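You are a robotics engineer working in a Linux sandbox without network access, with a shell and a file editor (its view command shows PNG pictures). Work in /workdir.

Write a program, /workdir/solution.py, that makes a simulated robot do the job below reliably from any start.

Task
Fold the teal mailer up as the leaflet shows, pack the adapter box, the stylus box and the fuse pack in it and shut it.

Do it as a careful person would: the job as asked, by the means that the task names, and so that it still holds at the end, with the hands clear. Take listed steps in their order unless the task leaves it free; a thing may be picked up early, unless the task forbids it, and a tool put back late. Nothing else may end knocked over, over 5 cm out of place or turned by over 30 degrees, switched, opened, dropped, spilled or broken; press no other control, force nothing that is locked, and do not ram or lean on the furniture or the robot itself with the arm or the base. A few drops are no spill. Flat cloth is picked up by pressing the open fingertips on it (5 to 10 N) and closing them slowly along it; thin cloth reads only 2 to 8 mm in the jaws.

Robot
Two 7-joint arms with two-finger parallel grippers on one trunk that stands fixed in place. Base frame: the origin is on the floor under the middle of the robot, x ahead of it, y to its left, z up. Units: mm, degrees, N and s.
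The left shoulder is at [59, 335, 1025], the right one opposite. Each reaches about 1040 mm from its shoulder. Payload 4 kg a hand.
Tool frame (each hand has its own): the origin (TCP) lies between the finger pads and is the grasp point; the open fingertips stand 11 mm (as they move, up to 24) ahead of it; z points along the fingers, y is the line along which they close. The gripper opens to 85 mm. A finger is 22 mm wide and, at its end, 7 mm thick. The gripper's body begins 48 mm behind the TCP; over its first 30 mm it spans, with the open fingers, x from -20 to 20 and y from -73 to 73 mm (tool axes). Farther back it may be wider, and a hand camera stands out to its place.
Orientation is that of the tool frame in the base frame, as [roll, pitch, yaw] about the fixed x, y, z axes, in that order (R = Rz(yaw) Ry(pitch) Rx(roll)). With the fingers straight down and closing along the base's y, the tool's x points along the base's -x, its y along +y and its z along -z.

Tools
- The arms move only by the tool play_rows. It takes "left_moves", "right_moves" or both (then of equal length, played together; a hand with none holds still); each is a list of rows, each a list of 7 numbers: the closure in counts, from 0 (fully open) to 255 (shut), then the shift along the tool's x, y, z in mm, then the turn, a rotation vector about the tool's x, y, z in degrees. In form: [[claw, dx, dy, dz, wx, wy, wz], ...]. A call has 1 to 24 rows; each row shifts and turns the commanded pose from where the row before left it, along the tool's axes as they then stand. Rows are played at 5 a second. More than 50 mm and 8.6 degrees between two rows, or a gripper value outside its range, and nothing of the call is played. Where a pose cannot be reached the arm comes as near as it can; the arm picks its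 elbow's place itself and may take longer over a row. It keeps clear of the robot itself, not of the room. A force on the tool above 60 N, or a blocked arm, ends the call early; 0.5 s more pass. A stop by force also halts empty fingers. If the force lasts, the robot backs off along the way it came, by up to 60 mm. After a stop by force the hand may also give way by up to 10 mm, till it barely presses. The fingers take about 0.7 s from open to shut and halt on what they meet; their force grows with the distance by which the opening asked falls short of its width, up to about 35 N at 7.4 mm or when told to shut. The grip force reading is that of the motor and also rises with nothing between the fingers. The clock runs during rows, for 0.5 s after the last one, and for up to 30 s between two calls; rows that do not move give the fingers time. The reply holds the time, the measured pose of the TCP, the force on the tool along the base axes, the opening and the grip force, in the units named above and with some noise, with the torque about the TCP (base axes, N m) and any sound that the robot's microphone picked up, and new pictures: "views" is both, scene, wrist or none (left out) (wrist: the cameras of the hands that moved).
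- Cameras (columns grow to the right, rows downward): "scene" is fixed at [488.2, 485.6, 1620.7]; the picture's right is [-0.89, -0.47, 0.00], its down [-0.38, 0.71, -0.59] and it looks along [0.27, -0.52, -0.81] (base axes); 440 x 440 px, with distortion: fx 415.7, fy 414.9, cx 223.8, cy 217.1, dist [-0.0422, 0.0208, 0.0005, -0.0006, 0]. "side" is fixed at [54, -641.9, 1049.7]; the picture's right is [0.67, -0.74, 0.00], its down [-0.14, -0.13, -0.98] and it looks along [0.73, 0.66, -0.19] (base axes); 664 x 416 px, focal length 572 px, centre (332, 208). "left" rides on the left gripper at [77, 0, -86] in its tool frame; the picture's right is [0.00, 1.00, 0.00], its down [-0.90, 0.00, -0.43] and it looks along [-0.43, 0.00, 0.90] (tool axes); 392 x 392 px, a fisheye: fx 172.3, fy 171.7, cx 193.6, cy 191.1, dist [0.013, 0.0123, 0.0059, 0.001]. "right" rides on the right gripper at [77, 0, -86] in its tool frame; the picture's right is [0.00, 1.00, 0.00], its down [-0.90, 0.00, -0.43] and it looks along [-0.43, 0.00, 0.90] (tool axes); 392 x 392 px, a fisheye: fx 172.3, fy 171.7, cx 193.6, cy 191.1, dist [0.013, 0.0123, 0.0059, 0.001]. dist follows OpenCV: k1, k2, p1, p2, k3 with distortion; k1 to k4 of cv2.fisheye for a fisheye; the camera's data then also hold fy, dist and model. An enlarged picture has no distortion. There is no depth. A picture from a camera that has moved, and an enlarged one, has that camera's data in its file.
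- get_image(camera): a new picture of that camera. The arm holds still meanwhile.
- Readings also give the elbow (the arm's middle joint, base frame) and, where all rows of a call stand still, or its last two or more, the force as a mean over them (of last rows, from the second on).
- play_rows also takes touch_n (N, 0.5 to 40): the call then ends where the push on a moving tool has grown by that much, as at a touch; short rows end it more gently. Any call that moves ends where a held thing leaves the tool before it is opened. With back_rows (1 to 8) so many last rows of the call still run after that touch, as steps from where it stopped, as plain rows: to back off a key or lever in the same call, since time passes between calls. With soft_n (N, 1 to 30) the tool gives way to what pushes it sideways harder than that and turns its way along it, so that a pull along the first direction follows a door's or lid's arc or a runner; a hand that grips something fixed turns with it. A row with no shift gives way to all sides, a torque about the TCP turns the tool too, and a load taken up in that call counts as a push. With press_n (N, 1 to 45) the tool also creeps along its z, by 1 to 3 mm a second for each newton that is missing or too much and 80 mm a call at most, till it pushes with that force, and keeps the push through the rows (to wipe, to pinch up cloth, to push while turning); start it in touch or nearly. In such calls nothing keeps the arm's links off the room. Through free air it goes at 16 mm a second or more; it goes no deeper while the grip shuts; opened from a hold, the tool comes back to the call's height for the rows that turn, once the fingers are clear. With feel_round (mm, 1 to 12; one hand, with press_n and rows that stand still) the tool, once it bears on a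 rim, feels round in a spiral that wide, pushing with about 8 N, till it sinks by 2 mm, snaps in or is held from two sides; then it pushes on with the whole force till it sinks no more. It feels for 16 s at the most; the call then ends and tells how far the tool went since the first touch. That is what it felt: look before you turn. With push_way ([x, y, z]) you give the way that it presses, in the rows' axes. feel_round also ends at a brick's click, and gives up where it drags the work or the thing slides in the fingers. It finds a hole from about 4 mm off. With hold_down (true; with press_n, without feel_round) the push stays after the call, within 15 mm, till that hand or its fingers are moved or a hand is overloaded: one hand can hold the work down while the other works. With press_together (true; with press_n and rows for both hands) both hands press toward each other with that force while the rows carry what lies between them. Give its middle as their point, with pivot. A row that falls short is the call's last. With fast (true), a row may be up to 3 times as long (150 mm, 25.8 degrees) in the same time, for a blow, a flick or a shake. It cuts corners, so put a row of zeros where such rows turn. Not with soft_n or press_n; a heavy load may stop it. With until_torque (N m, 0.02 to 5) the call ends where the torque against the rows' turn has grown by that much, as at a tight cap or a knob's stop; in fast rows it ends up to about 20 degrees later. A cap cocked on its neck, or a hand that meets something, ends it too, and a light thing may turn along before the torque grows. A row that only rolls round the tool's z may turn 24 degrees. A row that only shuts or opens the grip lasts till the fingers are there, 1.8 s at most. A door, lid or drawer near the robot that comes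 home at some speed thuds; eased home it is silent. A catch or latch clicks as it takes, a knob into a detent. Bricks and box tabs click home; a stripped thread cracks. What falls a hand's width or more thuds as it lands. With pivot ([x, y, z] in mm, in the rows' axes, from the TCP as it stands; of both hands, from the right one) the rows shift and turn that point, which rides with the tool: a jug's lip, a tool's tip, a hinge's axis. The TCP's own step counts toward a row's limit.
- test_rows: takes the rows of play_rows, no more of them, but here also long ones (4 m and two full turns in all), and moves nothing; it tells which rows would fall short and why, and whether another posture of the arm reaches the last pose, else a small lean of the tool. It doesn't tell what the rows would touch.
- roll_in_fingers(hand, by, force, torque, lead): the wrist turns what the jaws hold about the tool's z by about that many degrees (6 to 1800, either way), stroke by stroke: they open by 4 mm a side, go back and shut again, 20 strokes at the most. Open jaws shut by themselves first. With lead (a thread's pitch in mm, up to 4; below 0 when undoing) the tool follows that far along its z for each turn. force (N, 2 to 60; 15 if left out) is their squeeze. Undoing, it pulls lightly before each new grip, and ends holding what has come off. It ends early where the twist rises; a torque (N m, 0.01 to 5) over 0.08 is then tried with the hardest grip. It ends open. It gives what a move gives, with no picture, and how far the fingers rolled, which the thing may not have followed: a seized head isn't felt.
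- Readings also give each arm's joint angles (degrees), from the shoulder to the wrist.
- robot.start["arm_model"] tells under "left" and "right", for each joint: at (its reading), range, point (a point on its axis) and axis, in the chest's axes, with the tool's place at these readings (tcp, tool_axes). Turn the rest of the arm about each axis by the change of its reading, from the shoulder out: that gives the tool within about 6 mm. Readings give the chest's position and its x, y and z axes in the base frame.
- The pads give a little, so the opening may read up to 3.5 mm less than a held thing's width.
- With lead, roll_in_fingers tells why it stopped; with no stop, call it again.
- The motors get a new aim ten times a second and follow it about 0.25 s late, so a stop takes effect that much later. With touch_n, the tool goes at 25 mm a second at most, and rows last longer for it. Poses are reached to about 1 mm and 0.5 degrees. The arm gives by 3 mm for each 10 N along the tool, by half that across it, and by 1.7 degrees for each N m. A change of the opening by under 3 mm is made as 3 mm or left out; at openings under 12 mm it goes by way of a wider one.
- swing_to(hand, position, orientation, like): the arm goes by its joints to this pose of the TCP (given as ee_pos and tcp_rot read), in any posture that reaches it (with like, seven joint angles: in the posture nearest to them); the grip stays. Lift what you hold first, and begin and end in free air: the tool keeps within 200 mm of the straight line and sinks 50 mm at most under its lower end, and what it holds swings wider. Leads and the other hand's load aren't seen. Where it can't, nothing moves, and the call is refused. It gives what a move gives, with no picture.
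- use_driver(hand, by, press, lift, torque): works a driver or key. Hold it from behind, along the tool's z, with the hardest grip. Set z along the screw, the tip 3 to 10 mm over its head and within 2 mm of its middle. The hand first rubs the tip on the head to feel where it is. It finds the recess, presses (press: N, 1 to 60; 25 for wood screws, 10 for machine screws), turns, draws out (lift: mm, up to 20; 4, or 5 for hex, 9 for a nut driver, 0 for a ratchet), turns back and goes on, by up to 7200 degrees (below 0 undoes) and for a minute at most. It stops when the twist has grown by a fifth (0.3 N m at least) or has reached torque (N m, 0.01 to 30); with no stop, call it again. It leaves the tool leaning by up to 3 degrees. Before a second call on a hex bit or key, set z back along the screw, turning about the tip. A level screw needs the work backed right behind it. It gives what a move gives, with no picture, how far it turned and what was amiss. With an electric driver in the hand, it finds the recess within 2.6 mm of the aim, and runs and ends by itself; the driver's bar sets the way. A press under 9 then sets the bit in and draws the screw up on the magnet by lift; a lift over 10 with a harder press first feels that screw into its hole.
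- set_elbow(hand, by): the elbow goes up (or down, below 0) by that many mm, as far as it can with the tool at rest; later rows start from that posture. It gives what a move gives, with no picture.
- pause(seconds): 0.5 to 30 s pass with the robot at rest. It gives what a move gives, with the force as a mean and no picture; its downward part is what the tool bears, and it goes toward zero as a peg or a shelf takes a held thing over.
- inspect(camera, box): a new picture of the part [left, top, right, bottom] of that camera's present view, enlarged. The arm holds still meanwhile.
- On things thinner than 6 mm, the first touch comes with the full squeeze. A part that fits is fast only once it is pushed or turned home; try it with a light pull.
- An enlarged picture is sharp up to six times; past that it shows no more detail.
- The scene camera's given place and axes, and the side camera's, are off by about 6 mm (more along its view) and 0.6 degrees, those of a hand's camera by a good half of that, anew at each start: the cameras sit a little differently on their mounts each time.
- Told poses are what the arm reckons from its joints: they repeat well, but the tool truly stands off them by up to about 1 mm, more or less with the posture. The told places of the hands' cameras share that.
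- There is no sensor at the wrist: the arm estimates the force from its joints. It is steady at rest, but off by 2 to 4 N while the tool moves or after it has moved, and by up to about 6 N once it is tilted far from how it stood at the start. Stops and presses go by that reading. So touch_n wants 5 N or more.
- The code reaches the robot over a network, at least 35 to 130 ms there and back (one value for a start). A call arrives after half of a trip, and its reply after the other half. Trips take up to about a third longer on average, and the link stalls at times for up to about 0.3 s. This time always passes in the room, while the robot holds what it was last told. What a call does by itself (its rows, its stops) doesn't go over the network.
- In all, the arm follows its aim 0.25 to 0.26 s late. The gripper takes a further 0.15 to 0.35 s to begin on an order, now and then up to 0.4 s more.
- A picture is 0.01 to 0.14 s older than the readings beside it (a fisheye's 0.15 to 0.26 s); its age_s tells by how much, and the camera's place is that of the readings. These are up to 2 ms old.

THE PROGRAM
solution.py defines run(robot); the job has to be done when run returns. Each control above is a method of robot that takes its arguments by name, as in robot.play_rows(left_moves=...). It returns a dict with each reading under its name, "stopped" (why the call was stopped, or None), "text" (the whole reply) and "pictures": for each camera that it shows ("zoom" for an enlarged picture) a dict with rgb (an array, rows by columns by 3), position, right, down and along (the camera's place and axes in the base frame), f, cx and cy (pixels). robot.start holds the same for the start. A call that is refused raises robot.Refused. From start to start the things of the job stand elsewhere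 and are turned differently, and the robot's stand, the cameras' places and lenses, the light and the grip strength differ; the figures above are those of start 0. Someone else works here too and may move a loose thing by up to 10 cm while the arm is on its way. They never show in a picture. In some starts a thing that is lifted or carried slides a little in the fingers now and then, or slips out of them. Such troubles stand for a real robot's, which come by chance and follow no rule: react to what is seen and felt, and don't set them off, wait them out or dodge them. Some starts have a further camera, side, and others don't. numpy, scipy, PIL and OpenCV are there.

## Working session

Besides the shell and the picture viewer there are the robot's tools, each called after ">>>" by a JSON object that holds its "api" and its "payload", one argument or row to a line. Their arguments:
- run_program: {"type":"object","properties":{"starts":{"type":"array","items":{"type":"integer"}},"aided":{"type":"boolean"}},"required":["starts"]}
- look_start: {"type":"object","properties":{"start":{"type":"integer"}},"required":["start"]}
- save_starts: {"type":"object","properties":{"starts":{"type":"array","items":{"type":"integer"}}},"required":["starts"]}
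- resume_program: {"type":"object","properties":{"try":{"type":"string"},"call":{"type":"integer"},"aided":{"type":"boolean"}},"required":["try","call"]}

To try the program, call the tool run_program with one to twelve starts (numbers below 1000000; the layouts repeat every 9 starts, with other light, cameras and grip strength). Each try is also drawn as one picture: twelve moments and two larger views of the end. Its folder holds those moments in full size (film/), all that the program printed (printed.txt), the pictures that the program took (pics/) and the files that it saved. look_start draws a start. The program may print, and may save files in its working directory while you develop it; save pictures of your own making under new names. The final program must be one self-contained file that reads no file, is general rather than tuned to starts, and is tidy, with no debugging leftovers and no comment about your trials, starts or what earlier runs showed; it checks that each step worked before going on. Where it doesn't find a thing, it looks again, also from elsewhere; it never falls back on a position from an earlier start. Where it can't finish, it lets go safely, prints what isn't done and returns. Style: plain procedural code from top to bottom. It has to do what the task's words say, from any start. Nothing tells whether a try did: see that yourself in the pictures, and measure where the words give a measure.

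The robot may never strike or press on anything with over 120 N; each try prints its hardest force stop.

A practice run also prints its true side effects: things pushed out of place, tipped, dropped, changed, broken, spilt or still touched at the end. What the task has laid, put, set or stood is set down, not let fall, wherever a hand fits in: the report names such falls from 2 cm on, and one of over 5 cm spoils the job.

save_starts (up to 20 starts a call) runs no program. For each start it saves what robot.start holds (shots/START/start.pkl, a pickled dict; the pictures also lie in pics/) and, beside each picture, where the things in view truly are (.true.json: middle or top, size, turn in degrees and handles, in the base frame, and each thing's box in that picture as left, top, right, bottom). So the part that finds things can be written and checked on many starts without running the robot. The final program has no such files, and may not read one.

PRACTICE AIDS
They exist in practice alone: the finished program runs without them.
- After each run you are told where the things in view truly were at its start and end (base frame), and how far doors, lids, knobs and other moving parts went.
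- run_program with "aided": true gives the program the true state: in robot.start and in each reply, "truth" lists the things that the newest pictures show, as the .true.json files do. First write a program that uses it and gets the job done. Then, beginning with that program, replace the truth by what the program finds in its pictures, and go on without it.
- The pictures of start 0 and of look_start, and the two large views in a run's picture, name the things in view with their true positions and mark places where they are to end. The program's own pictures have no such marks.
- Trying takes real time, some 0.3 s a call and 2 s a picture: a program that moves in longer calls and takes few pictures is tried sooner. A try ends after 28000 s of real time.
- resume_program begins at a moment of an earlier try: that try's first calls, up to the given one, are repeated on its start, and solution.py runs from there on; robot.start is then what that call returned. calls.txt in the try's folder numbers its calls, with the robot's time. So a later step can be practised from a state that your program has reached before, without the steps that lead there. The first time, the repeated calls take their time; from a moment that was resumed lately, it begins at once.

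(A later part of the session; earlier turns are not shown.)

>>> {"api": "run_program", "payload": {
  "starts": [200,201,202,203,204,205,206,207,208,209,210,211],
  "aided": false
}}

```text
start 200: the program ran to its end; ended at 1027 s after 406 calls; force stops 0; side effects: none; picture: runs/074_start200/film.png
truly, at the start (base frame, mm): teal mailer middle [615.0, -17.0, 741.0], turned -82.0 degrees; adapter box middle [689.0, 249.0, 748.0], turned -95.0 degrees; teal mailer inside top [619.0, -16.0, 743.0], turned -82.0 degrees; stylus box middle [758.0, 260.0, 748.0], turned -81.0 degrees; fuse pack middle [781.0, -315.0, 748.0], turned -134.0 degrees; teal mailer right front ear middle [550.0, -139.0, 741.0], turned to -0.0 degrees (shut 90.0, open 0.0); teal mailer left inner wall middle [589.0, 175.0, 741.0], turned to -0.0 degrees (shut 90.0, open 0.0); teal mailer left wall top middle [593.0, 142.0, 741.0], turned to -0.0 degrees (shut 90.0, open 0.0); teal mailer left front ear middle [519.0, 84.0, 741.0], turned to -0.0 degrees (shut 90.0, open 0.0); teal mailer right wall top middle [637.0, -175.0, 741.0], turned to -0.0 degrees (shut 90.0, open 0.0); teal mailer right outer wall middle [632.0, -140.0, 741.0], turned to -0.0 degrees (shut 90.0, open 0.0); teal mailer left outer wall middle [598.0, 107.0, 741.0], turned to -0.0 degrees (shut 90.0, open 0.0); teal mailer right inner wall middle [641.0, -209.0, 741.0], turned to -0.0 degrees (shut 90.0, open 0.0); teal mailer front wall middle [533.0, -28.0, 741.0], turned to 0.0 degrees (shut 90.0, open 0.0); teal mailer left back ear middle [681.0, 106.0, 741.0], turned to 0.0 degrees (shut 90.0, open 0.0); teal mailer right back ear middle [711.0, -117.0, 741.0], turned to 0.0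 degrees (shut 90.0, open 0.0)
truly, at the end (base frame, mm): teal mailer middle [598.0, -13.0, 741.0], turned -91.0 degrees; adapter box middle [605.0, 39.0, 751.0], turned -2.0 degrees; teal mailer inside top [602.0, -13.0, 743.0], turned -91.0 degrees; stylus box middle [606.0, -67.0, 751.0], turned 1.0 degrees; fuse pack middle [607.0, -15.0, 751.0], turned 179.0 degrees; teal mailer right wall top middle [597.0, -103.0, 804.0], turned to 91.7 degrees (shut 90.0, open 0.0); teal mailer left wall top middle [600.0, 77.0, 805.0], turned to 87.4 degrees (shut 90.0, open 0.0); teal mailer right lid wing middle [598.0, -95.0, 780.0], turned to 89.0 degrees (shut 90.0, open 0.0); teal mailer left lid wing middle [601.0, 69.0, 780.0], turned to 89.0 degrees (shut 90.0, open 0.0); teal mailer right outer wall middle [597.0, -106.0, 773.0], turned to 89.6 degrees (shut 90.0, open 0.0); teal mailer left outer wall middle [600.0, 81.0, 773.0], turned to 89.6 degrees (shut 90.0, open 0.0); teal mailer right inner wall middle [597.0, -99.0, 774.0], turned to 87.6 degrees (shut 90.0, open 0.0); teal mailer right front ear middle [568.0, -103.0, 772.0], turned to 89.4 degrees (shut 90.0, open 0.0); teal mailer left inner wall middle [600.0, 73.0, 774.0], turned to 91.9 degrees (shut 90.0, open 0.0); teal mailer left front ear middle [571.0, 78.0, 772.0], turned to 89.4 degrees (shut 90.0, open 0.0); teal mailer right back ear middle [625.0, -104.0, 771.0], turned to 89.5 degrees (shut 90.0, open 0.0)
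truly, parts that move: teal mailer right front ear turns from 90 (shut) to 0 (open) degrees: -0 at the start, -26.8 to 165.5 on the way, 89.4 at the end; teal mailer left inner wall turns from 90 (shut) to 0 (open) degrees: -0 at the start, -0 to 132.8 on the way, 91.9 at the end; teal mailer left wall top turns from 90 (shut) to 0 (open) degrees: -0 at the start, -0 to 88.7 on the way, 87.4 at the end; teal mailer left front ear turns from 90 (shut) to 0 (open) degrees: -0 at the start, -26.8 to 167.5 on the way, 89.4 at the end; teal mailer right wall top turns from 90 (shut) to 0 (open) degrees: -0 at the start, -0 to 93.8 on the way, 91.7 at the end; teal mailer right outer wall turns from 90 (shut) to 0 (open) degrees: -0 at the start, -0.2 to 90.4 on the way, 89.6 at the end; teal mailer left outer wall turns from 90 (shut) to 0 (open) degrees: -0 at the start, -0.2 to 90.5 on the way, 89.6 at the end; teal mailer right inner wall turns from 90 (shut) to 0 (open) degrees: -0 at the start, -0 to 130.7 on the way, 87.6 at the end
The mailer is folded, packed and shut.

start 201: the program ran to its end; ended at 1279 s after 531 calls; force stops 0; side effects: none; picture: runs/074_start201/film.png
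truly, at the start (base frame, mm): teal mailer middle [598.0, -29.0, 741.0], turned -90.0 degrees; adapter box middle [707.0, 247.0, 748.0], turned -89.0 degrees; teal mailer inside top [602.0, -29.0, 743.0], turned -90.0 degrees; stylus box middle [813.0, 240.0, 748.0], turned -95.0 degrees; fuse pack middle [864.0, -249.0, 748.0], turned -78.0 degrees; teal mailer right front ear middle [517.0, -142.0, 741.0], turned to -0.0 degrees (shut 90.0, open 0.0); teal mailer right inner wall middle [599.0, -222.0, 741.0], turned to -0.0 degrees (shut 90.0, open 0.0); teal mailer right wall top middle [599.0, -188.0, 741.0], turned to -0.0 degrees (shut 90.0, open 0.0); teal mailer right outer wall middle [599.0, -154.0, 741.0], turned to -0.0 degrees (shut 90.0, open 0.0); teal mailer left inner wall middle [597.0, 165.0, 741.0], turned to -0.0 degrees (shut 90.0, open 0.0); teal mailer left wall top middle [597.0, 131.0, 741.0], turned to -0.0 degrees (shut 90.0, open 0.0); teal mailer front wall middle [515.0, -29.0, 741.0], turned to 0.0 degrees (shut 90.0, open 0.0); teal mailer left front ear middle [516.0, 84.0, 741.0], turned to -0.0 degrees (shut 90.0, open 0.0); teal mailer right back ear middle [680.0, -141.0, 741.0], turned to 0.0 degrees (shut 90.0, open 0.0); teal mailer left outer wall middle [597.0, 96.0, 741.0], turned to -0.0 degrees (shut 90.0, open 0.0); teal mailer back wall middle [681.0, -28.0, 741.0], turned to -0.0 degrees (shut 90.0, open 0.0)
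truly, at the end (base frame, mm): teal mailer middle [599.0, -33.0, 741.0], turned -91.0 degrees; adapter box middle [605.0, 21.0, 751.0], turned 0.0 degrees; teal mailer inside top [603.0, -33.0, 743.0], turned -91.0 degrees; stylus box middle [599.0, -88.0, 751.0], turned -2.0 degrees; fuse pack middle [602.0, -34.0, 751.0], turned 179.0 degrees; teal mailer right wall top middle [597.0, -123.0, 804.0], turned to 92.6 degrees (shut 90.0, open 0.0); teal mailer left wall top middle [600.0, 57.0, 804.0], turned to 91.7 degrees (shut 90.0, open 0.0); teal mailer right lid wing middle [598.0, -114.0, 781.0], turned to 90.9 degrees (shut 90.0, open 0.0); teal mailer left lid wing middle [601.0, 49.0, 781.0], turned to 90.7 degrees (shut 90.0, open 0.0); teal mailer right outer wall middle [597.0, -126.0, 773.0], turned to 89.6 degrees (shut 90.0, open 0.0); teal mailer left outer wall middle [600.0, 61.0, 773.0], turned to 89.6 degrees (shut 90.0, open 0.0); teal mailer right inner wall middle [597.0, -119.0, 774.0], turned to 86.7 degrees (shut 90.0, open 0.0); teal mailer right front ear middle [568.0, -122.0, 772.0], turned to 89.4 degrees (shut 90.0, open 0.0); teal mailer left inner wall middle [600.0, 54.0, 774.0], turned to 87.7 degrees (shut 90.0, open 0.0); teal mailer left front ear middle [571.0, 58.0, 772.0], turned to 89.4 degrees (shut 90.0, open 0.0); teal mailer right back ear middle [625.0, -123.0, 771.0], turned to 89.5 degrees (shut 90.0, open 0.0)
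truly, parts that move: teal mailer right front ear turns from 90 (shut) to 0 (open) degrees: -0 at the start, -27.8 to 165.1 on the way, 89.4 at the end; teal mailer right inner wall turns from 90 (shut) to 0 (open) degrees: -0 at the start, -0 to 132.1 on the way, 86.7 at the end; teal mailer right wall top turns from 90 (shut) to 0 (open) degrees: -0 at the start, -0 to 95.2 on the way, 92.6 at the end; teal mailer right outer wall turns from 90 (shut) to 0 (open) degrees: -0 at the start, -0.2 to 90.4 on the way, 89.6 at the end; teal mailer left inner wall turns from 90 (shut) to 0 (open) degrees: -0 at the start, -0 to 135.3 on the way, 87.7 at the end; teal mailer left wall top turns from 90 (shut) to 0 (open) degrees: -0 at the start, -0 to 94.1 on the way, 91.7 at the end; teal mailer front wall turns from 90 (shut) to 0 (open) degrees: 0 at the start, 0 to 148.5 on the way, 89.3 at the end; teal mailer left front ear turns from 90 (shut) to 0 (open) degrees: -0 at the start, -27.8 to 172 on the way, 89.4 at the end
Stopped while trying to shut the lid: a wing has caught on a side wall
The mailer is folded, packed and shut.

start 202: the program ran to its end; ended at 1121 s after 440 calls; force stops 0; side effects: none; picture: runs/074_start202/film.png
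truly, at the start (base frame, mm): teal mailer middle [612.0, 43.0, 741.0], turned -80.0 degrees; adapter box middle [686.0, 265.0, 748.0], turned -105.0 degrees; teal mailer inside top [616.0, 43.0, 743.0], turned -80.0 degrees; stylus box middle [774.0, 273.0, 748.0], turned -94.0 degrees; fuse pack middle [736.0, -339.0, 748.0], turned -124.0 degrees; teal mailer left inner wall middle [579.0, 234.0, 741.0], turned to -0.0 degrees (shut 90.0, open 0.0); teal mailer left front ear middle [512.0, 140.0, 741.0], turned to -0.0 degrees (shut 90.0, open 0.0); teal mailer left wall top middle [585.0, 200.0, 741.0], turned to -0.0 degrees (shut 90.0, open 0.0); teal mailer left outer wall middle [591.0, 166.0, 741.0], turned to -0.0 degrees (shut 90.0, open 0.0); teal mailer right front ear middle [551.0, -82.0, 741.0], turned to -0.0 degrees (shut 90.0, open 0.0); teal mailer right wall top middle [639.0, -115.0, 741.0], turned to -0.0 degrees (shut 90.0, open 0.0); teal mailer right outer wall middle [633.0, -81.0, 741.0], turned to -0.0 degrees (shut 90.0, open 0.0); teal mailer right inner wall middle [645.0, -148.0, 741.0], turned to -0.0 degrees (shut 90.0, open 0.0); teal mailer left back ear middle [673.0, 167.0, 741.0], turned to 0.0 degrees (shut 90.0, open 0.0); teal mailer front wall middle [530.0, 29.0, 741.0], turned to 0.0 degrees (shut 90.0, open 0.0); teal mailer right back ear middle [711.0, -54.0, 741.0], turned to 0.0 degrees (shut 90.0, open 0.0)
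truly, at the end (base frame, mm): teal mailer middle [597.0, 56.0, 741.0], turned -87.0 degrees; adapter box middle [600.0, 111.0, 751.0], turned 4.0 degrees; teal mailer inside top [601.0, 56.0, 743.0], turned -87.0 degrees; stylus box middle [606.0, 3.0, 751.0], turned 3.0 degrees; fuse pack middle [602.0, 56.0, 751.0], turned -177.0 degrees; teal mailer left wall top middle [593.0, 146.0, 805.0], turned to 89.6 degrees (shut 90.0, open 0.0); teal mailer right wall top middle [602.0, -34.0, 804.0], turned to 92.0 degrees (shut 90.0, open 0.0); teal mailer left lid wing middle [595.0, 138.0, 779.0], turned to 89.0 degrees (shut 90.0, open 0.0); teal mailer left outer wall middle [593.0, 149.0, 773.0], turned to 89.6 degrees (shut 90.0, open 0.0); teal mailer left inner wall middle [593.0, 142.0, 774.0], turned to 89.7 degrees (shut 90.0, open 0.0); teal mailer right lid wing middle [603.0, -26.0, 779.0], turned to 89.2 degrees (shut 90.0, open 0.0); teal mailer right outer wall middle [602.0, -38.0, 773.0], turned to 89.6 degrees (shut 90.0, open 0.0); teal mailer left front ear middle [564.0, 144.0, 772.0], turned to 89.4 degrees (shut 90.0, open 0.0); teal mailer left back ear middle [621.0, 147.0, 771.0], turned to 89.5 degrees (shut 90.0, open 0.0); teal mailer right front ear middle [572.0, -36.0, 772.0], turned to 89.4 degrees (shut 90.0, open 0.0); teal mailer right inner wall middle [601.0, -31.0, 774.0], turned to 87.3 degrees (shut 90.0, open 0.0)
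truly, parts that move: teal mailer left inner wall turns from 90 (shut) to 0 (open) degrees: -0 at the start, -0 to 135.4 on the way, 89.7 at the end; teal mailer left front ear turns from 90 (shut) to 0 (open) degrees: -0 at the start, -27.8 to 160.5 on the way, 89.4 at the end; teal mailer left wall top turns from 90 (shut) to 0 (open) degrees: -0 at the start, -0 to 92.1 on the way, 89.6 at the end; teal mailer left outer wall turns from 90 (shut) to 0 (open) degrees: -0 at the start, -0.2 to 90.4 on the way, 89.6 at the end; teal mailer right front ear turns from 90 (shut) to 0 (open) degrees: -0 at the start, -27.8 to 166.5 on the way, 89.4 at the end; teal mailer right wall top turns from 90 (shut) to 0 (open) degrees: -0 at the start, -0 to 93.3 on the way, 92 at the end; teal mailer right outer wall turns from 90 (shut) to 0 (open) degrees: -0 at the start, -0.2 to 90.5 on the way, 89.6 at the end; teal mailer right inner wall turns from 90 (shut) to 0 (open) degrees: -0 at the start, -0 to 133.9 on the way, 87.3 at the end
The mailer is folded, packed and shut.

start 203: the program ran to its end; ended at 1052 s after 435 calls; force stops 0; side effects: none; picture: runs/074_start203/film.png
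truly, at the start (base frame, mm): teal mailer middle [609.0, -61.0, 741.0], turned -79.0 degrees; adapter box middle [716.0, 197.0, 748.0], turned -96.0 degrees; teal mailer inside top [613.0, -60.0, 743.0], turned -79.0 degrees; stylus box middle [803.0, 189.0, 748.0], turned -121.0 degrees; fuse pack middle [849.0, -390.0, 748.0], turned -77.0 degrees; teal mailer right front ear middle [551.0, -187.0, 741.0], turned to -0.0 degrees (shut 90.0, open 0.0); teal mailer left inner wall middle [572.0, 129.0, 741.0], turned to -0.0 degrees (shut 90.0, open 0.0); teal mailer front wall middle [528.0, -77.0, 741.0], turned to 0.0 degrees (shut 90.0, open 0.0); teal mailer left wall top middle [578.0, 96.0, 741.0], turned to -0.0 degrees (shut 90.0, open 0.0); teal mailer right outer wall middle [633.0, -184.0, 741.0], turned to -0.0 degrees (shut 90.0, open 0.0); teal mailer right wall top middle [640.0, -218.0, 741.0], turned to -0.0 degrees (shut 90.0, open 0.0); teal mailer right inner wall middle [647.0, -251.0, 741.0], turned to -0.0 degrees (shut 90.0, open 0.0); teal mailer left outer wall middle [585.0, 62.0, 741.0], turned to -0.0 degrees (shut 90.0, open 0.0); teal mailer left front ear middle [508.0, 34.0, 741.0], turned to -0.0 degrees (shut 90.0, open 0.0); teal mailer right back ear middle [711.0, -156.0, 741.0], turned to 0.0 degrees (shut 90.0, open 0.0); teal mailer left back ear middle [668.0, 65.0, 741.0], turned to 0.0 degrees (shut 90.0, open 0.0)
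truly, at the end (base frame, mm): teal mailer middle [594.0, -53.0, 741.0], turned -90.0 degrees; adapter box middle [598.0, 0.0, 751.0], turned 0.0 degrees; teal mailer inside top [598.0, -53.0, 743.0], turned -90.0 degrees; stylus box middle [602.0, -107.0, 751.0], turned 3.0 degrees; fuse pack middle [602.0, -54.0, 751.0], turned 180.0 degrees; teal mailer right wall top middle [593.0, -143.0, 805.0], turned to 87.9 degrees (shut 90.0, open 0.0); teal mailer left wall top middle [594.0, 37.0, 805.0], turned to 88.6 degrees (shut 90.0, open 0.0); teal mailer right lid wing middle [595.0, -135.0, 780.0], turned to 89.0 degrees (shut 90.0, open 0.0); teal mailer left lid wing middle [595.0, 29.0, 780.0], turned to 89.0 degrees (shut 90.0, open 0.0); teal mailer right outer wall middle [593.0, -147.0, 773.0], turned to 89.6 degrees (shut 90.0, open 0.0); teal mailer left outer wall middle [594.0, 40.0, 773.0], turned to 89.6 degrees (shut 90.0, open 0.0); teal mailer right inner wall middle [593.0, -139.0, 774.0], turned to 91.5 degrees (shut 90.0, open 0.0); teal mailer right front ear middle [564.0, -143.0, 772.0], turned to 89.4 degrees (shut 90.0, open 0.0); teal mailer left inner wall middle [594.0, 33.0, 774.0], turned to 90.7 degrees (shut 90.0, open 0.0); teal mailer left front ear middle [564.0, 37.0, 772.0], turned to 89.4 degrees (shut 90.0, open 0.0); teal mailer right back ear middle [622.0, -143.0, 771.0], turned to 89.5 degrees (shut 90.0, open 0.0)
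truly, parts that move: teal mailer right front ear turns from 90 (shut) to 0 (open) degrees: -0 at the start, -27.5 to 165.4 on the way, 89.4 at the end; teal mailer left inner wall turns from 90 (shut) to 0 (open) degrees: -0 at the start, -0 to 133.4 on the way, 90.7 at the end; teal mailer front wall turns from 90 (shut) to 0 (open) degrees: 0 at the start, 0 to 148.1 on the way, 89.3 at the end; teal mailer left wall top turns from 90 (shut) to 0 (open) degrees: -0 at the start, -0 to 89.8 on the way, 88.6 at the end; teal mailer right outer wall turns from 90 (shut) to 0 (open) degrees: -0 at the start, -0.2 to 90.5 on the way, 89.6 at the end; teal mailer right wall top turns from 90 (shut) to 0 (open) degrees: -0 at the start, -0 to 90 on the way, 87.9 at the end; teal mailer right inner wall turns from 90 (shut) to 0 (open) degrees: -0 at the start, -0 to 134.9 on the way, 91.5 at the end; teal mailer left outer wall turns from 90 (shut) to 0 (open) degrees: -0 at the start, -0.3 to 90.5 on the way, 89.6 at the end
The mailer is folded, packed and shut.

start 204: the program ran to its end; ended at 1104 s after 438 calls; force stops 0; side effects: none; picture: runs/074_start204/film.png
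truly, at the start (base frame, mm): teal mailer middle [624.0, -121.0, 741.0], turned -67.0 degrees; adapter box middle [566.0, 211.0, 748.0], turned -101.0 degrees; teal mailer inside top [627.0, -119.0, 743.0], turned -67.0 degrees; stylus box middle [668.0, 165.0, 748.0], turned -78.0 degrees; fuse pack middle [823.0, -343.0, 748.0], turned -138.0 degrees; teal mailer left inner wall middle [550.0, 58.0, 741.0], turned to -0.0 degrees (shut 90.0, open 0.0); teal mailer left wall top middle [563.0, 27.0, 741.0], turned to -0.0 degrees (shut 90.0, open 0.0); teal mailer right front ear middle [591.0, -256.0, 741.0], turned to -0.0 degrees (shut 90.0, open 0.0); teal mailer left front ear middle [505.0, -48.0, 741.0], turned to -0.0 degrees (shut 90.0, open 0.0); teal mailer left outer wall middle [576.0, -5.0, 741.0], turned to -0.0 degrees (shut 90.0, open 0.0); teal mailer front wall middle [547.0, -152.0, 741.0], turned to 0.0 degrees (shut 90.0, open 0.0); teal mailer right outer wall middle [672.0, -236.0, 741.0], turned to -0.0 degrees (shut 90.0, open 0.0); teal mailer left back ear middle [656.0, 15.0, 741.0], turned to 0.0 degrees (shut 90.0, open 0.0); teal mailer right wall top middle [685.0, -268.0, 741.0], turned to -0.0 degrees (shut 90.0, open 0.0); teal mailer right inner wall middle [698.0, -300.0, 741.0], turned to -0.0 degrees (shut 90.0, open 0.0); teal mailer left lid wing middle [735.0, 39.0, 741.0], turned to 0.0 degrees (shut 90.0, open 0.0)
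truly, at the end (base frame, mm): teal mailer middle [597.0, -102.0, 741.0], turned -92.0 degrees; adapter box middle [605.0, -47.0, 751.0], turned -2.0 degrees; teal mailer inside top [601.0, -102.0, 743.0], turned -92.0 degrees; stylus box middle [601.0, -158.0, 751.0], turned 1.0 degrees; fuse pack middle [605.0, -103.0, 751.0], turned 178.0 degrees; teal mailer right wall top middle [594.0, -192.0, 805.0], turned to 89.0 degrees (shut 90.0, open 0.0); teal mailer left wall top middle [600.0, -12.0, 805.0], turned to 87.1 degrees (shut 90.0, open 0.0); teal mailer right lid wing middle [596.0, -184.0, 779.0], turned to 89.0 degrees (shut 90.0, open 0.0); teal mailer right outer wall middle [594.0, -196.0, 773.0], turned to 89.6 degrees (shut 90.0, open 0.0); teal mailer left lid wing middle [601.0, -20.0, 779.0], turned to 89.3 degrees (shut 90.0, open 0.0); teal mailer right inner wall middle [595.0, -188.0, 774.0], turned to 90.3 degrees (shut 90.0, open 0.0); teal mailer left outer wall middle [600.0, -9.0, 773.0], turned to 89.6 degrees (shut 90.0, open 0.0); teal mailer left inner wall middle [600.0, -16.0, 774.0], turned to 92.2 degrees (shut 90.0, open 0.0); teal mailer right front ear middle [565.0, -191.0, 772.0], turned to 89.4 degrees (shut 90.0, open 0.0); teal mailer left front ear middle [571.0, -11.0, 772.0], turned to 89.4 degrees (shut 90.0, open 0.0); teal mailer right back ear middle [623.0, -193.0, 771.0], turned to 89.5 degrees (shut 90.0, open 0.0)
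truly, parts that move: teal mailer left inner wall turns from 90 (shut) to 0 (open) degrees: -0 at the start, -0 to 132.7 on the way, 92.2 at the end; teal mailer left wall top turns from 90 (shut) to 0 (open) degrees: -0 at the start, -0 to 88.5 on the way, 87.1 at the end; teal mailer right front ear turns from 90 (shut) to 0 (open) degrees: -0 at the start, -25.7 to 165.6 on the way, 89.4 at the end; teal mailer left front ear turns from 90 (shut) to 0 (open) degrees: -0 at the start, -25.7 to 168.2 on the way, 89.4 at the end; teal mailer left outer wall turns from 90 (shut) to 0 (open) degrees: -0 at the start, -0.2 to 90.5 on the way, 89.6 at the end; teal mailer front wall turns from 90 (shut) to 0 (open) degrees: 0 at the start, 0 to 147.5 on the way, 89.3 at the end; teal mailer right outer wall turns from 90 (shut) to 0 (open) degrees: -0 at the start, -0.2 to 90.5 on the way, 89.6 at the end; teal mailer left back ear turns from 90 (shut) to 0 (open) degrees: 0 at the start, -30.5 to 153.7 on the way, 89.5 at the end
The mailer is folded, packed and shut.

start 205: the program ran to its end; ended at 1061 s after 419 calls; force stops 0; side effects: none; picture: runs/074_start205/film.png
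truly, at the start (base frame, mm): teal mailer middle [630.0, -44.0, 741.0], turned -88.0 degrees; adapter box middle [669.0, 254.0, 748.0], turned -105.0 degrees; teal mailer inside top [634.0, -43.0, 743.0], turned -88.0 degrees; stylus box middle [751.0, 260.0, 748.0], turned -95.0 degrees; fuse pack middle [748.0, -342.0, 748.0], turned -63.0 degrees; teal mailer right front ear middle [552.0, -159.0, 741.0], turned to -0.0 degrees (shut 90.0, open 0.0); teal mailer front wall middle [547.0, -47.0, 741.0], turned to 0.0 degrees (shut 90.0, open 0.0); teal mailer left inner wall middle [623.0, 150.0, 741.0], turned to -0.0 degrees (shut 90.0, open 0.0); teal mailer right outer wall middle [634.0, -169.0, 741.0], turned to -0.0 degrees (shut 90.0, open 0.0); teal mailer right wall top middle [636.0, -203.0, 741.0], turned to -0.0 degrees (shut 90.0, open 0.0); teal mailer left front ear middle [544.0, 66.0, 741.0], turned to -0.0 degrees (shut 90.0, open 0.0); teal mailer left wall top middle [624.0, 116.0, 741.0], turned to -0.0 degrees (shut 90.0, open 0.0); teal mailer right inner wall middle [637.0, -237.0, 741.0], turned to -0.0 degrees (shut 90.0, open 0.0); teal mailer left outer wall middle [625.0, 81.0, 741.0], turned to -0.0 degrees (shut 90.0, open 0.0); teal mailer right back ear middle [715.0, -153.0, 741.0], turned to 0.0 degrees (shut 90.0, open 0.0); teal mailer back wall middle [713.0, -41.0, 741.0], turned to -0.0 degrees (shut 90.0, open 0.0)
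truly, at the end (base frame, mm): teal mailer middle [596.0, -43.0, 741.0], turned -93.0 degrees; adapter box middle [604.0, 11.0, 751.0], turned -3.0 degrees; teal mailer inside top [600.0, -44.0, 743.0], turned -93.0 degrees; stylus box middle [597.0, -97.0, 751.0], turned -1.0 degrees; fuse pack middle [601.0, -43.0, 751.0], turned 176.0 degrees; teal mailer right wall top middle [592.0, -133.0, 805.0], turned to 85.6 degrees (shut 90.0, open 0.0); teal mailer left wall top middle [601.0, 47.0, 804.0], turned to 91.9 degrees (shut 90.0, open 0.0); teal mailer right lid wing middle [593.0, -126.0, 780.0], turned to 89.0 degrees (shut 90.0, open 0.0); teal mailer right outer wall middle [592.0, -137.0, 773.0], turned to 89.6 degrees (shut 90.0, open 0.0); teal mailer left lid wing middle [602.0, 39.0, 780.0], turned to 89.0 degrees (shut 90.0, open 0.0); teal mailer right inner wall middle [592.0, -130.0, 774.0], turned to 93.8 degrees (shut 90.0, open 0.0); teal mailer left outer wall middle [601.0, 50.0, 773.0], turned to 89.6 degrees (shut 90.0, open 0.0); teal mailer right front ear middle [563.0, -132.0, 772.0], turned to 89.4 degrees (shut 90.0, open 0.0); teal mailer right back ear middle [620.0, -135.0, 771.0], turned to 89.5 degrees (shut 90.0, open 0.0); teal mailer left front ear middle [572.0, 48.0, 772.0], turned to 89.4 degrees (shut 90.0, open 0.0); teal mailer left inner wall middle [601.0, 43.0, 774.0], turned to 87.5 degrees (shut 90.0, open 0.0)
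truly, parts that move: teal mailer right front ear turns from 90 (shut) to 0 (open) degrees: -0 at the start, -27.8 to 165.6 on the way, 89.4 at the end; teal mailer front wall turns from 90 (shut) to 0 (open) degrees: 0 at the start, 0 to 148.5 on the way, 89.4 at the end; teal mailer left inner wall turns from 90 (shut) to 0 (open) degrees: -0 at the start, -0 to 133.9 on the way, 87.5 at the end; teal mailer right outer wall turns from 90 (shut) to 0 (open) degrees: -0 at the start, -0.2 to 90.5 on the way, 89.6 at the end; teal mailer right wall top turns from 90 (shut) to 0 (open) degrees: -0 at the start, -0 to 87 on the way, 85.6 at the end; teal mailer left front ear turns from 90 (shut) to 0 (open) degrees: -0 at the start, -27.8 to 165.1 on the way, 89.4 at the end; teal mailer left wall top turns from 90 (shut) to 0 (open) degrees: -0 at the start, -0 to 94.1 on the way, 91.9 at the end; teal mailer right inner wall turns from 90 (shut) to 0 (open) degrees: -0 at the start, -0 to 133.9 on the way, 93.8 at the end
The mailer is folded, packed and shut.

start 206: the program ran to its end; ended at 1158 s after 445 calls; force stops 0; side effects: none; picture: runs/074_start206/film.png
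truly, at the start (base frame, mm): teal mailer middle [611.0, -16.0, 741.0], turned -99.0 degrees; adapter box middle [748.0, 164.0, 748.0], turned -97.0 degrees; teal mailer inside top [615.0, -17.0, 743.0], turned -99.0 degrees; stylus box middle [700.0, 263.0, 748.0], turned -64.0 degrees; fuse pack middle [761.0, -296.0, 748.0], turned -92.0 degrees; teal mailer right inner wall middle [581.0, -208.0, 741.0], turned to -0.0 degrees (shut 90.0, open 0.0); teal mailer right wall top middle [586.0, -174.0, 741.0], turned to -0.0 degrees (shut 90.0, open 0.0); teal mailer right front ear middle [513.0, -115.0, 741.0], turned to -0.0 degrees (shut 90.0, open 0.0); teal mailer right outer wall middle [592.0, -140.0, 741.0], turned to -0.0 degrees (shut 90.0, open 0.0); teal mailer right back ear middle [674.0, -140.0, 741.0], turned to 0.0 degrees (shut 90.0, open 0.0); teal mailer left front ear middle [549.0, 108.0, 741.0], turned to -0.0 degrees (shut 90.0, open 0.0); teal mailer front wall middle [530.0, -3.0, 741.0], turned to 0.0 degrees (shut 90.0, open 0.0); teal mailer left inner wall middle [642.0, 175.0, 741.0], turned to -0.0 degrees (shut 90.0, open 0.0); teal mailer left wall top middle [637.0, 141.0, 741.0], turned to -0.0 degrees (shut 90.0, open 0.0); teal mailer left outer wall middle [631.0, 107.0, 741.0], turned to -0.0 degrees (shut 90.0, open 0.0); teal mailer back wall middle [694.0, -30.0, 741.0], turned to -0.0 degrees (shut 90.0, open 0.0)
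truly, at the end (base frame, mm): teal mailer middle [601.0, -29.0, 741.0], turned -92.0 degrees; adapter box middle [605.0, 25.0, 751.0], turned -1.0 degrees; teal mailer inside top [605.0, -29.0, 743.0], turned -92.0 degrees; stylus box middle [602.0, -81.0, 751.0], turned 0.0 degrees; fuse pack middle [603.0, -29.0, 751.0], turned 178.0 degrees; teal mailer right wall top middle [598.0, -119.0, 804.0], turned to 90.9 degrees (shut 90.0, open 0.0); teal mailer left wall top middle [604.0, 61.0, 805.0], turned to 87.7 degrees (shut 90.0, open 0.0); teal mailer right lid wing middle [600.0, -111.0, 779.0], turned to 89.0 degrees (shut 90.0, open 0.0); teal mailer right outer wall middle [598.0, -122.0, 773.0], turned to 89.6 degrees (shut 90.0, open 0.0); teal mailer left lid wing middle [605.0, 53.0, 779.0], turned to 89.1 degrees (shut 90.0, open 0.0); teal mailer right inner wall middle [598.0, -115.0, 774.0], turned to 88.4 degrees (shut 90.0, open 0.0); teal mailer left outer wall middle [604.0, 65.0, 773.0], turned to 89.6 degrees (shut 90.0, open 0.0); teal mailer right front ear middle [569.0, -118.0, 772.0], turned to 89.4 degrees (shut 90.0, open 0.0); teal mailer left inner wall middle [604.0, 57.0, 774.0], turned to 91.6 degrees (shut 90.0, open 0.0); teal mailer right back ear middle [626.0, -120.0, 771.0], turned to 89.5 degrees (shut 90.0, open 0.0); teal mailer left front ear middle [575.0, 62.0, 772.0], turned to 89.4 degrees (shut 90.0, open 0.0)
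truly, parts that move: teal mailer right inner wall turns from 90 (shut) to 0 (open) degrees: -0 at the start, -0.1 to 133 on the way, 88.4 at the end; teal mailer right wall top turns from 90 (shut) to 0 (open) degrees: -0 at the start, -0 to 94 on the way, 90.9 at the end; teal mailer right front ear turns from 90 (shut) to 0 (open) degrees: -0 at the start, -26.7 to 164.7 on the way, 89.4 at the end; teal mailer right outer wall turns from 90 (shut) to 0 (open) degrees: -0 at the start, -0.2 to 90.4 on the way, 89.6 at the end; teal mailer right back ear turns from 90 (shut) to 0 (open) degrees: 0 at the start, -33.1 to 156.7 on the way, 89.5 at the end; teal mailer left front ear turns from 90 (shut) to 0 (open) degrees: -0 at the start, -26.7 to 163.1 on the way, 89.4 at the end; teal mailer front wall turns from 90 (shut) to 0 (open) degrees: 0 at the start, 0 to 147.8 on the way, 89.3 at the end; teal mailer left inner wall turns from 90 (shut) to 0 (open) degrees: -0 at the start, -0 to 134 on the way, 91.6 at the end
The mailer is folded, packed and shut.

start 207: the program ran to its end; ended at 1089 s after 452 calls; force stops 0; side effects: none; picture: runs/074_start207/film.png
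truly, at the start (base frame, mm): teal mailer middle [615.0, 56.0, 741.0], turned -99.0 degrees; adapter box middle [742.0, 316.0, 748.0], turned -94.0 degrees; teal mailer inside top [619.0, 55.0, 743.0], turned -99.0 degrees; stylus box middle [842.0, 252.0, 748.0], turned -107.0 degrees; fuse pack middle [822.0, -365.0, 748.0], turned -115.0 degrees; teal mailer right front ear middle [516.0, -42.0, 741.0], turned to -0.0 degrees (shut 90.0, open 0.0); teal mailer left front ear middle [553.0, 180.0, 741.0], turned to -0.0 degrees (shut 90.0, open 0.0); teal mailer right inner wall middle [583.0, -136.0, 741.0], turned to -0.0 degrees (shut 90.0, open 0.0); teal mailer left inner wall middle [647.0, 247.0, 741.0], turned to -0.0 degrees (shut 90.0, open 0.0); teal mailer right wall top middle [589.0, -102.0, 741.0], turned to -0.0 degrees (shut 90.0, open 0.0); teal mailer left wall top middle [641.0, 213.0, 741.0], turned to -0.0 degrees (shut 90.0, open 0.0); teal mailer right outer wall middle [595.0, -68.0, 741.0], turned to -0.0 degrees (shut 90.0, open 0.0); teal mailer left outer wall middle [636.0, 179.0, 741.0], turned to -0.0 degrees (shut 90.0, open 0.0); teal mailer front wall middle [533.0, 69.0, 741.0], turned to -0.0 degrees (shut 90.0, open 0.0); teal mailer right back ear middle [677.0, -69.0, 741.0], turned to 0.0 degrees (shut 90.0, open 0.0); teal mailer left back ear middle [714.0, 153.0, 741.0], turned to 0.0 degrees (shut 90.0, open 0.0)
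truly, at the end (base frame, mm): teal mailer middle [629.0, 51.0, 741.0], turned -91.0 degrees; adapter box middle [633.0, 105.0, 751.0], turned -2.0 degrees; teal mailer inside top [633.0, 51.0, 743.0], turned -91.0 degrees; stylus box middle [630.0, -2.0, 751.0], turned 1.0 degrees; fuse pack middle [631.0, 52.0, 751.0], turned 179.0 degrees; teal mailer left wall top middle [631.0, 141.0, 805.0], turned to 87.4 degrees (shut 90.0, open 0.0); teal mailer right wall top middle [627.0, -39.0, 805.0], turned to 88.6 degrees (shut 90.0, open 0.0); teal mailer left lid wing middle [632.0, 133.0, 780.0], turned to 89.0 degrees (shut 90.0, open 0.0); teal mailer right lid wing middle [629.0, -32.0, 780.0], turned to 89.0 degrees (shut 90.0, open 0.0); teal mailer left outer wall middle [631.0, 144.0, 773.0], turned to 89.6 degrees (shut 90.0, open 0.0); teal mailer left inner wall middle [631.0, 137.0, 774.0], turned to 91.9 degrees (shut 90.0, open 0.0); teal mailer right outer wall middle [627.0, -43.0, 773.0], turned to 89.6 degrees (shut 90.0, open 0.0); teal mailer left front ear middle [602.0, 141.0, 772.0], turned to 89.4 degrees (shut 90.0, open 0.0); teal mailer right inner wall middle [627.0, -36.0, 774.0], turned to 90.7 degrees (shut 90.0, open 0.0); teal mailer right front ear middle [598.0, -39.0, 772.0], turned to 89.4 degrees (shut 90.0, open 0.0); teal mailer left back ear middle [659.0, 140.0, 771.0], turned to 89.5 degrees (shut 90.0, open 0.0)
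truly, parts that move: teal mailer right front ear turns from 90 (shut) to 0 (open) degrees: -0 at the start, -26.9 to 166 on the way, 89.4 at the end; teal mailer left front ear turns from 90 (shut) to 0 (open) degrees: -0 at the start, -26.9 to 165.9 on the way, 89.4 at the end; teal mailer right inner wall turns from 90 (shut) to 0 (open) degrees: -0 at the start, -0 to 135.7 on the way, 90.7 at the end; teal mailer left inner wall turns from 90 (shut) to 0 (open) degrees: -0 at the start, -0 to 129.8 on the way, 91.9 at the end; teal mailer right wall top turns from 90 (shut) to 0 (open) degrees: -0 at the start, -0 to 90.1 on the way, 88.6 at the end; teal mailer left wall top turns from 90 (shut) to 0 (open) degrees: -0 at the start, -0.1 to 91 on the way, 87.4 at the end; teal mailer right outer wall turns from 90 (shut) to 0 (open) degrees: -0 at the start, -0.2 to 90.5 on the way, 89.6 at the end; teal mailer left outer wall turns from 90 (shut) to 0 (open) degrees: -0 at the start, -0.2 to 90.5 on the way, 89.6 at the end
The mailer is folded, packed and shut.

start 208: the program ran to its end; ended at 1049 s after 422 calls; force stops 0; side effects: none; picture: runs/074_start208/film.png
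truly, at the start (base frame, mm): teal mailer middle [596.0, 66.0, 741.0], turned -79.0 degrees; adapter box middle [706.0, 310.0, 748.0], turned -87.0 degrees; teal mailer inside top [600.0, 67.0, 743.0], turned -79.0 degrees; stylus box middle [863.0, 270.0, 748.0], turned -74.0 degrees; fuse pack middle [708.0, -250.0, 748.0], turned -112.0 degrees; teal mailer left inner wall middle [558.0, 256.0, 741.0], turned to -0.0 degrees (shut 90.0, open 0.0); teal mailer left wall top middle [565.0, 223.0, 741.0], turned to -0.0 degrees (shut 90.0, open 0.0); teal mailer right front ear middle [539.0, -60.0, 741.0], turned to -0.0 degrees (shut 90.0, open 0.0); teal mailer left outer wall middle [572.0, 189.0, 741.0], turned to -0.0 degrees (shut 90.0, open 0.0); teal mailer right inner wall middle [635.0, -124.0, 741.0], turned to -0.0 degrees (shut 90.0, open 0.0); teal mailer right wall top middle [628.0, -91.0, 741.0], turned to -0.0 degrees (shut 90.0, open 0.0); teal mailer right outer wall middle [621.0, -57.0, 741.0], turned to -0.0 degrees (shut 90.0, open 0.0); teal mailer left front ear middle [494.0, 160.0, 741.0], turned to -0.0 degrees (shut 90.0, open 0.0); teal mailer left back ear middle [654.0, 192.0, 741.0], turned to 0.0 degrees (shut 90.0, open 0.0); teal mailer front wall middle [515.0, 50.0, 741.0], turned to 0.0 degrees (shut 90.0, open 0.0); teal mailer right back ear middle [699.0, -28.0, 741.0], turned to 0.0 degrees (shut 90.0, open 0.0)
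truly, at the end (base frame, mm): teal mailer middle [589.0, 81.0, 741.0], turned -88.0 degrees; adapter box middle [593.0, 134.0, 751.0], turned 3.0 degrees; teal mailer inside top [593.0, 81.0, 743.0], turned -88.0 degrees; stylus box middle [599.0, 27.0, 751.0], turned 5.0 degrees; fuse pack middle [595.0, 81.0, 751.0], turned -177.0 degrees; teal mailer left wall top middle [585.0, 171.0, 804.0], turned to 91.4 degrees (shut 90.0, open 0.0); teal mailer right wall top middle [592.0, -9.0, 804.0], turned to 92.8 degrees (shut 90.0, open 0.0); teal mailer left lid wing middle [587.0, 163.0, 780.0], turned to 89.0 degrees (shut 90.0, open 0.0); teal mailer left outer wall middle [585.0, 174.0, 773.0], turned to 89.6 degrees (shut 90.0, open 0.0); teal mailer right lid wing middle [593.0, -2.0, 780.0], turned to 89.0 degrees (shut 90.0, open 0.0); teal mailer left inner wall middle [585.0, 167.0, 774.0], turned to 87.9 degrees (shut 90.0, open 0.0); teal mailer right outer wall middle [592.0, -13.0, 773.0], turned to 89.6 degrees (shut 90.0, open 0.0); teal mailer left front ear middle [556.0, 170.0, 772.0], turned to 89.4 degrees (shut 90.0, open 0.0); teal mailer left back ear middle [613.0, 172.0, 771.0], turned to 89.5 degrees (shut 90.0, open 0.0); teal mailer right front ear middle [563.0, -11.0, 772.0], turned to 89.4 degrees (shut 90.0, open 0.0); teal mailer right inner wall middle [592.0, -6.0, 774.0], turned to 86.5 degrees (shut 90.0, open 0.0)
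truly, parts that move: teal mailer left inner wall turns from 90 (shut) to 0 (open) degrees: -0 at the start, -0 to 136 on the way, 87.9 at the end; teal mailer left wall top turns from 90 (shut) to 0 (open) degrees: -0 at the start, -0 to 94.1 on the way, 91.4 at the end; teal mailer right front ear turns from 90 (shut) to 0 (open) degrees: -0 at the start, -26.3 to 163.7 on the way, 89.4 at the end; teal mailer left outer wall turns from 90 (shut) to 0 (open) degrees: -0 at the start, -0.2 to 90.4 on the way, 89.6 at the end; teal mailer right inner wall turns from 90 (shut) to 0 (open) degrees: -0 at the start, -0 to 134.9 on the way, 86.5 at the end; teal mailer right wall top turns from 90 (shut) to 0 (open) degrees: -0 at the start, -0 to 94.5 on the way, 92.8 at the end; teal mailer right outer wall turns from 90 (shut) to 0 (open) degrees: -0 at the start, -0.2 to 90.5 on the way, 89.6 at the end; teal mailer left front ear turns from 90 (shut) to 0 (open) degrees: -0 at the start, -26.3 to 165 on the way, 89.4 at the end
The mailer is folded, packed and shut.

start 209: the program ran to its end; ended at 1035 s after 408 calls; force stops 0; side effects: none; picture: runs/074_start209/film.png
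truly, at the start (base frame, mm): teal mailer middle [615.0, -17.0, 741.0], turned -82.0 degrees; adapter box middle [689.0, 249.0, 748.0], turned -95.0 degrees; teal mailer inside top [619.0, -16.0, 743.0], turned -82.0 degrees; stylus box middle [758.0, 260.0, 748.0], turned -81.0 degrees; fuse pack middle [781.0, -315.0, 748.0], turned -134.0 degrees; teal mailer right front ear middle [550.0, -139.0, 741.0], turned to -0.0 degrees (shut 90.0, open 0.0); teal mailer right outer wall middle [632.0, -140.0, 741.0], turned to -0.0 degrees (shut 90.0, open 0.0); teal mailer right wall top middle [637.0, -175.0, 741.0], turned to -0.0 degrees (shut 90.0, open 0.0); teal mailer front wall middle [533.0, -28.0, 741.0], turned to 0.0 degrees (shut 90.0, open 0.0); teal mailer right inner wall middle [641.0, -209.0, 741.0], turned to -0.0 degrees (shut 90.0, open 0.0); teal mailer right back ear middle [711.0, -117.0, 741.0], turned to 0.0 degrees (shut 90.0, open 0.0); teal mailer left inner wall middle [589.0, 175.0, 741.0], turned to -0.0 degrees (shut 90.0, open 0.0); teal mailer left wall top middle [593.0, 142.0, 741.0], turned to -0.0 degrees (shut 90.0, open 0.0); teal mailer back wall middle [697.0, -5.0, 741.0], turned to -0.0 degrees (shut 90.0, open 0.0); teal mailer left front ear middle [519.0, 84.0, 741.0], turned to -0.0 degrees (shut 90.0, open 0.0); teal mailer left outer wall middle [598.0, 107.0, 741.0], turned to -0.0 degrees (shut 90.0, open 0.0)
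truly, at the end (base frame, mm): teal mailer middle [599.0, -6.0, 741.0], turned -92.0 degrees; adapter box middle [602.0, 48.0, 751.0], turned -1.0 degrees; teal mailer inside top [603.0, -6.0, 743.0], turned -92.0 degrees; stylus box middle [597.0, -58.0, 751.0], turned -3.0 degrees; fuse pack middle [601.0, -5.0, 751.0], turned 178.0 degrees; teal mailer right wall top middle [595.0, -96.0, 804.0], turned to 91.4 degrees (shut 90.0, open 0.0); teal mailer left wall top middle [602.0, 85.0, 804.0], turned to 90.5 degrees (shut 90.0, open 0.0); teal mailer right lid wing middle [597.0, -88.0, 780.0], turned to 89.0 degrees (shut 90.0, open 0.0); teal mailer right outer wall middle [595.0, -99.0, 773.0], turned to 89.6 degrees (shut 90.0, open 0.0); teal mailer left lid wing middle [603.0, 77.0, 780.0], turned to 89.0 degrees (shut 90.0, open 0.0); teal mailer right inner wall middle [595.0, -92.0, 774.0], turned to 87.9 degrees (shut 90.0, open 0.0); teal mailer left outer wall middle [602.0, 88.0, 773.0], turned to 89.6 degrees (shut 90.0, open 0.0); teal mailer right front ear middle [566.0, -95.0, 772.0], turned to 89.4 degrees (shut 90.0, open 0.0); teal mailer right back ear middle [624.0, -97.0, 771.0], turned to 89.5 degrees (shut 90.0, open 0.0); teal mailer left inner wall middle [602.0, 81.0, 774.0], turned to 88.9 degrees (shut 90.0, open 0.0); teal mailer left front ear middle [573.0, 86.0, 772.0], turned to 89.4 degrees (shut 90.0, open 0.0)
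truly, parts that move: teal mailer right front ear turns from 90 (shut) to 0 (open) degrees: -0 at the start, -27.7 to 172 on the way, 89.4 at the end; teal mailer right outer wall turns from 90 (shut) to 0 (open) degrees: -0 at the start, -0.2 to 90.5 on the way, 89.6 at the end; teal mailer right wall top turns from 90 (shut) to 0 (open) degrees: -0 at the start, -0 to 94.2 on the way, 91.4 at the end; teal mailer front wall turns from 90 (shut) to 0 (open) degrees: 0 at the start, 0 to 148.1 on the way, 89.3 at the end; teal mailer right inner wall turns from 90 (shut) to 0 (open) degrees: -0 at the start, -0 to 136.3 on the way, 87.9 at the end; teal mailer right back ear turns from 90 (shut) to 0 (open) degrees: 0 at the start, -36.8 to 157.9 on the way, 89.5 at the end; teal mailer left inner wall turns from 90 (shut) to 0 (open) degrees: -0 at the start, -0 to 134.9 on the way, 88.9 at the end; teal mailer left wall top turns from 90 (shut) to 0 (open) degrees: -0 at the start, -0 to 91.1 on the way, 90.5 at the end
The mailer is folded, packed and shut.

start 210: the program ran to its end; ended at 1083 s after 456 calls; force stops 0; side effects: none; picture: runs/074_start210/film.png
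truly, at the start (base frame, mm): teal mailer middle [598.0, -29.0, 741.0], turned -90.0 degrees; adapter box middle [707.0, 247.0, 748.0], turned -89.0 degrees; teal mailer inside top [602.0, -29.0, 743.0], turned -90.0 degrees; stylus box middle [813.0, 240.0, 748.0], turned -95.0 degrees; fuse pack middle [864.0, -249.0, 748.0], turned -78.0 degrees; teal mailer right front ear middle [517.0, -142.0, 741.0], turned to -0.0 degrees (shut 90.0, open 0.0); teal mailer left front ear middle [516.0, 84.0, 741.0], turned to -0.0 degrees (shut 90.0, open 0.0); teal mailer left inner wall middle [597.0, 165.0, 741.0], turned to -0.0 degrees (shut 90.0, open 0.0); teal mailer left wall top middle [597.0, 131.0, 741.0], turned to -0.0 degrees (shut 90.0, open 0.0); teal mailer front wall middle [515.0, -29.0, 741.0], turned to 0.0 degrees (shut 90.0, open 0.0); teal mailer right wall top middle [599.0, -188.0, 741.0], turned to -0.0 degrees (shut 90.0, open 0.0); teal mailer right outer wall middle [599.0, -154.0, 741.0], turned to -0.0 degrees (shut 90.0, open 0.0); teal mailer left outer wall middle [597.0, 96.0, 741.0], turned to -0.0 degrees (shut 90.0, open 0.0); teal mailer right inner wall middle [599.0, -222.0, 741.0], turned to -0.0 degrees (shut 90.0, open 0.0); teal mailer right back ear middle [680.0, -141.0, 741.0], turned to 0.0 degrees (shut 90.0, open 0.0); teal mailer left back ear middle [679.0, 84.0, 741.0], turned to 0.0 degrees (shut 90.0, open 0.0)
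truly, at the end (base frame, mm): teal mailer middle [598.0, -25.0, 741.0], turned -94.0 degrees; adapter box middle [607.0, 29.0, 751.0], turned -4.0 degrees; teal mailer inside top [602.0, -25.0, 743.0], turned -94.0 degrees; stylus box middle [601.0, -79.0, 751.0], turned -2.0 degrees; fuse pack middle [605.0, -25.0, 751.0], turned -4.0 degrees; teal mailer right wall top middle [592.0, -115.0, 804.0], turned to 91.4 degrees (shut 90.0, open 0.0); teal mailer left wall top middle [604.0, 65.0, 804.0], turned to 92.0 degrees (shut 90.0, open 0.0); teal mailer right lid wing middle [593.0, -107.0, 781.0], turned to 89.0 degrees (shut 90.0, open 0.0); teal mailer left lid wing middle [604.0, 58.0, 781.0], turned to 89.0 degrees (shut 90.0, open 0.0); teal mailer right outer wall middle [592.0, -118.0, 773.0], turned to 89.6 degrees (shut 90.0, open 0.0); teal mailer left outer wall middle [604.0, 69.0, 773.0], turned to 89.6 degrees (shut 90.0, open 0.0); teal mailer right inner wall middle [592.0, -111.0, 774.0], turned to 88.0 degrees (shut 90.0, open 0.0); teal mailer left front ear middle [574.0, 67.0, 772.0], turned to 89.4 degrees (shut 90.0, open 0.0); teal mailer left inner wall middle [603.0, 62.0, 774.0], turned to 87.4 degrees (shut 90.0, open 0.0); teal mailer right front ear middle [563.0, -113.0, 772.0], turned to 89.4 degrees (shut 90.0, open 0.0); teal mailer right back ear middle [620.0, -116.0, 771.0], turned to 89.5 degrees (shut 90.0, open 0.0)
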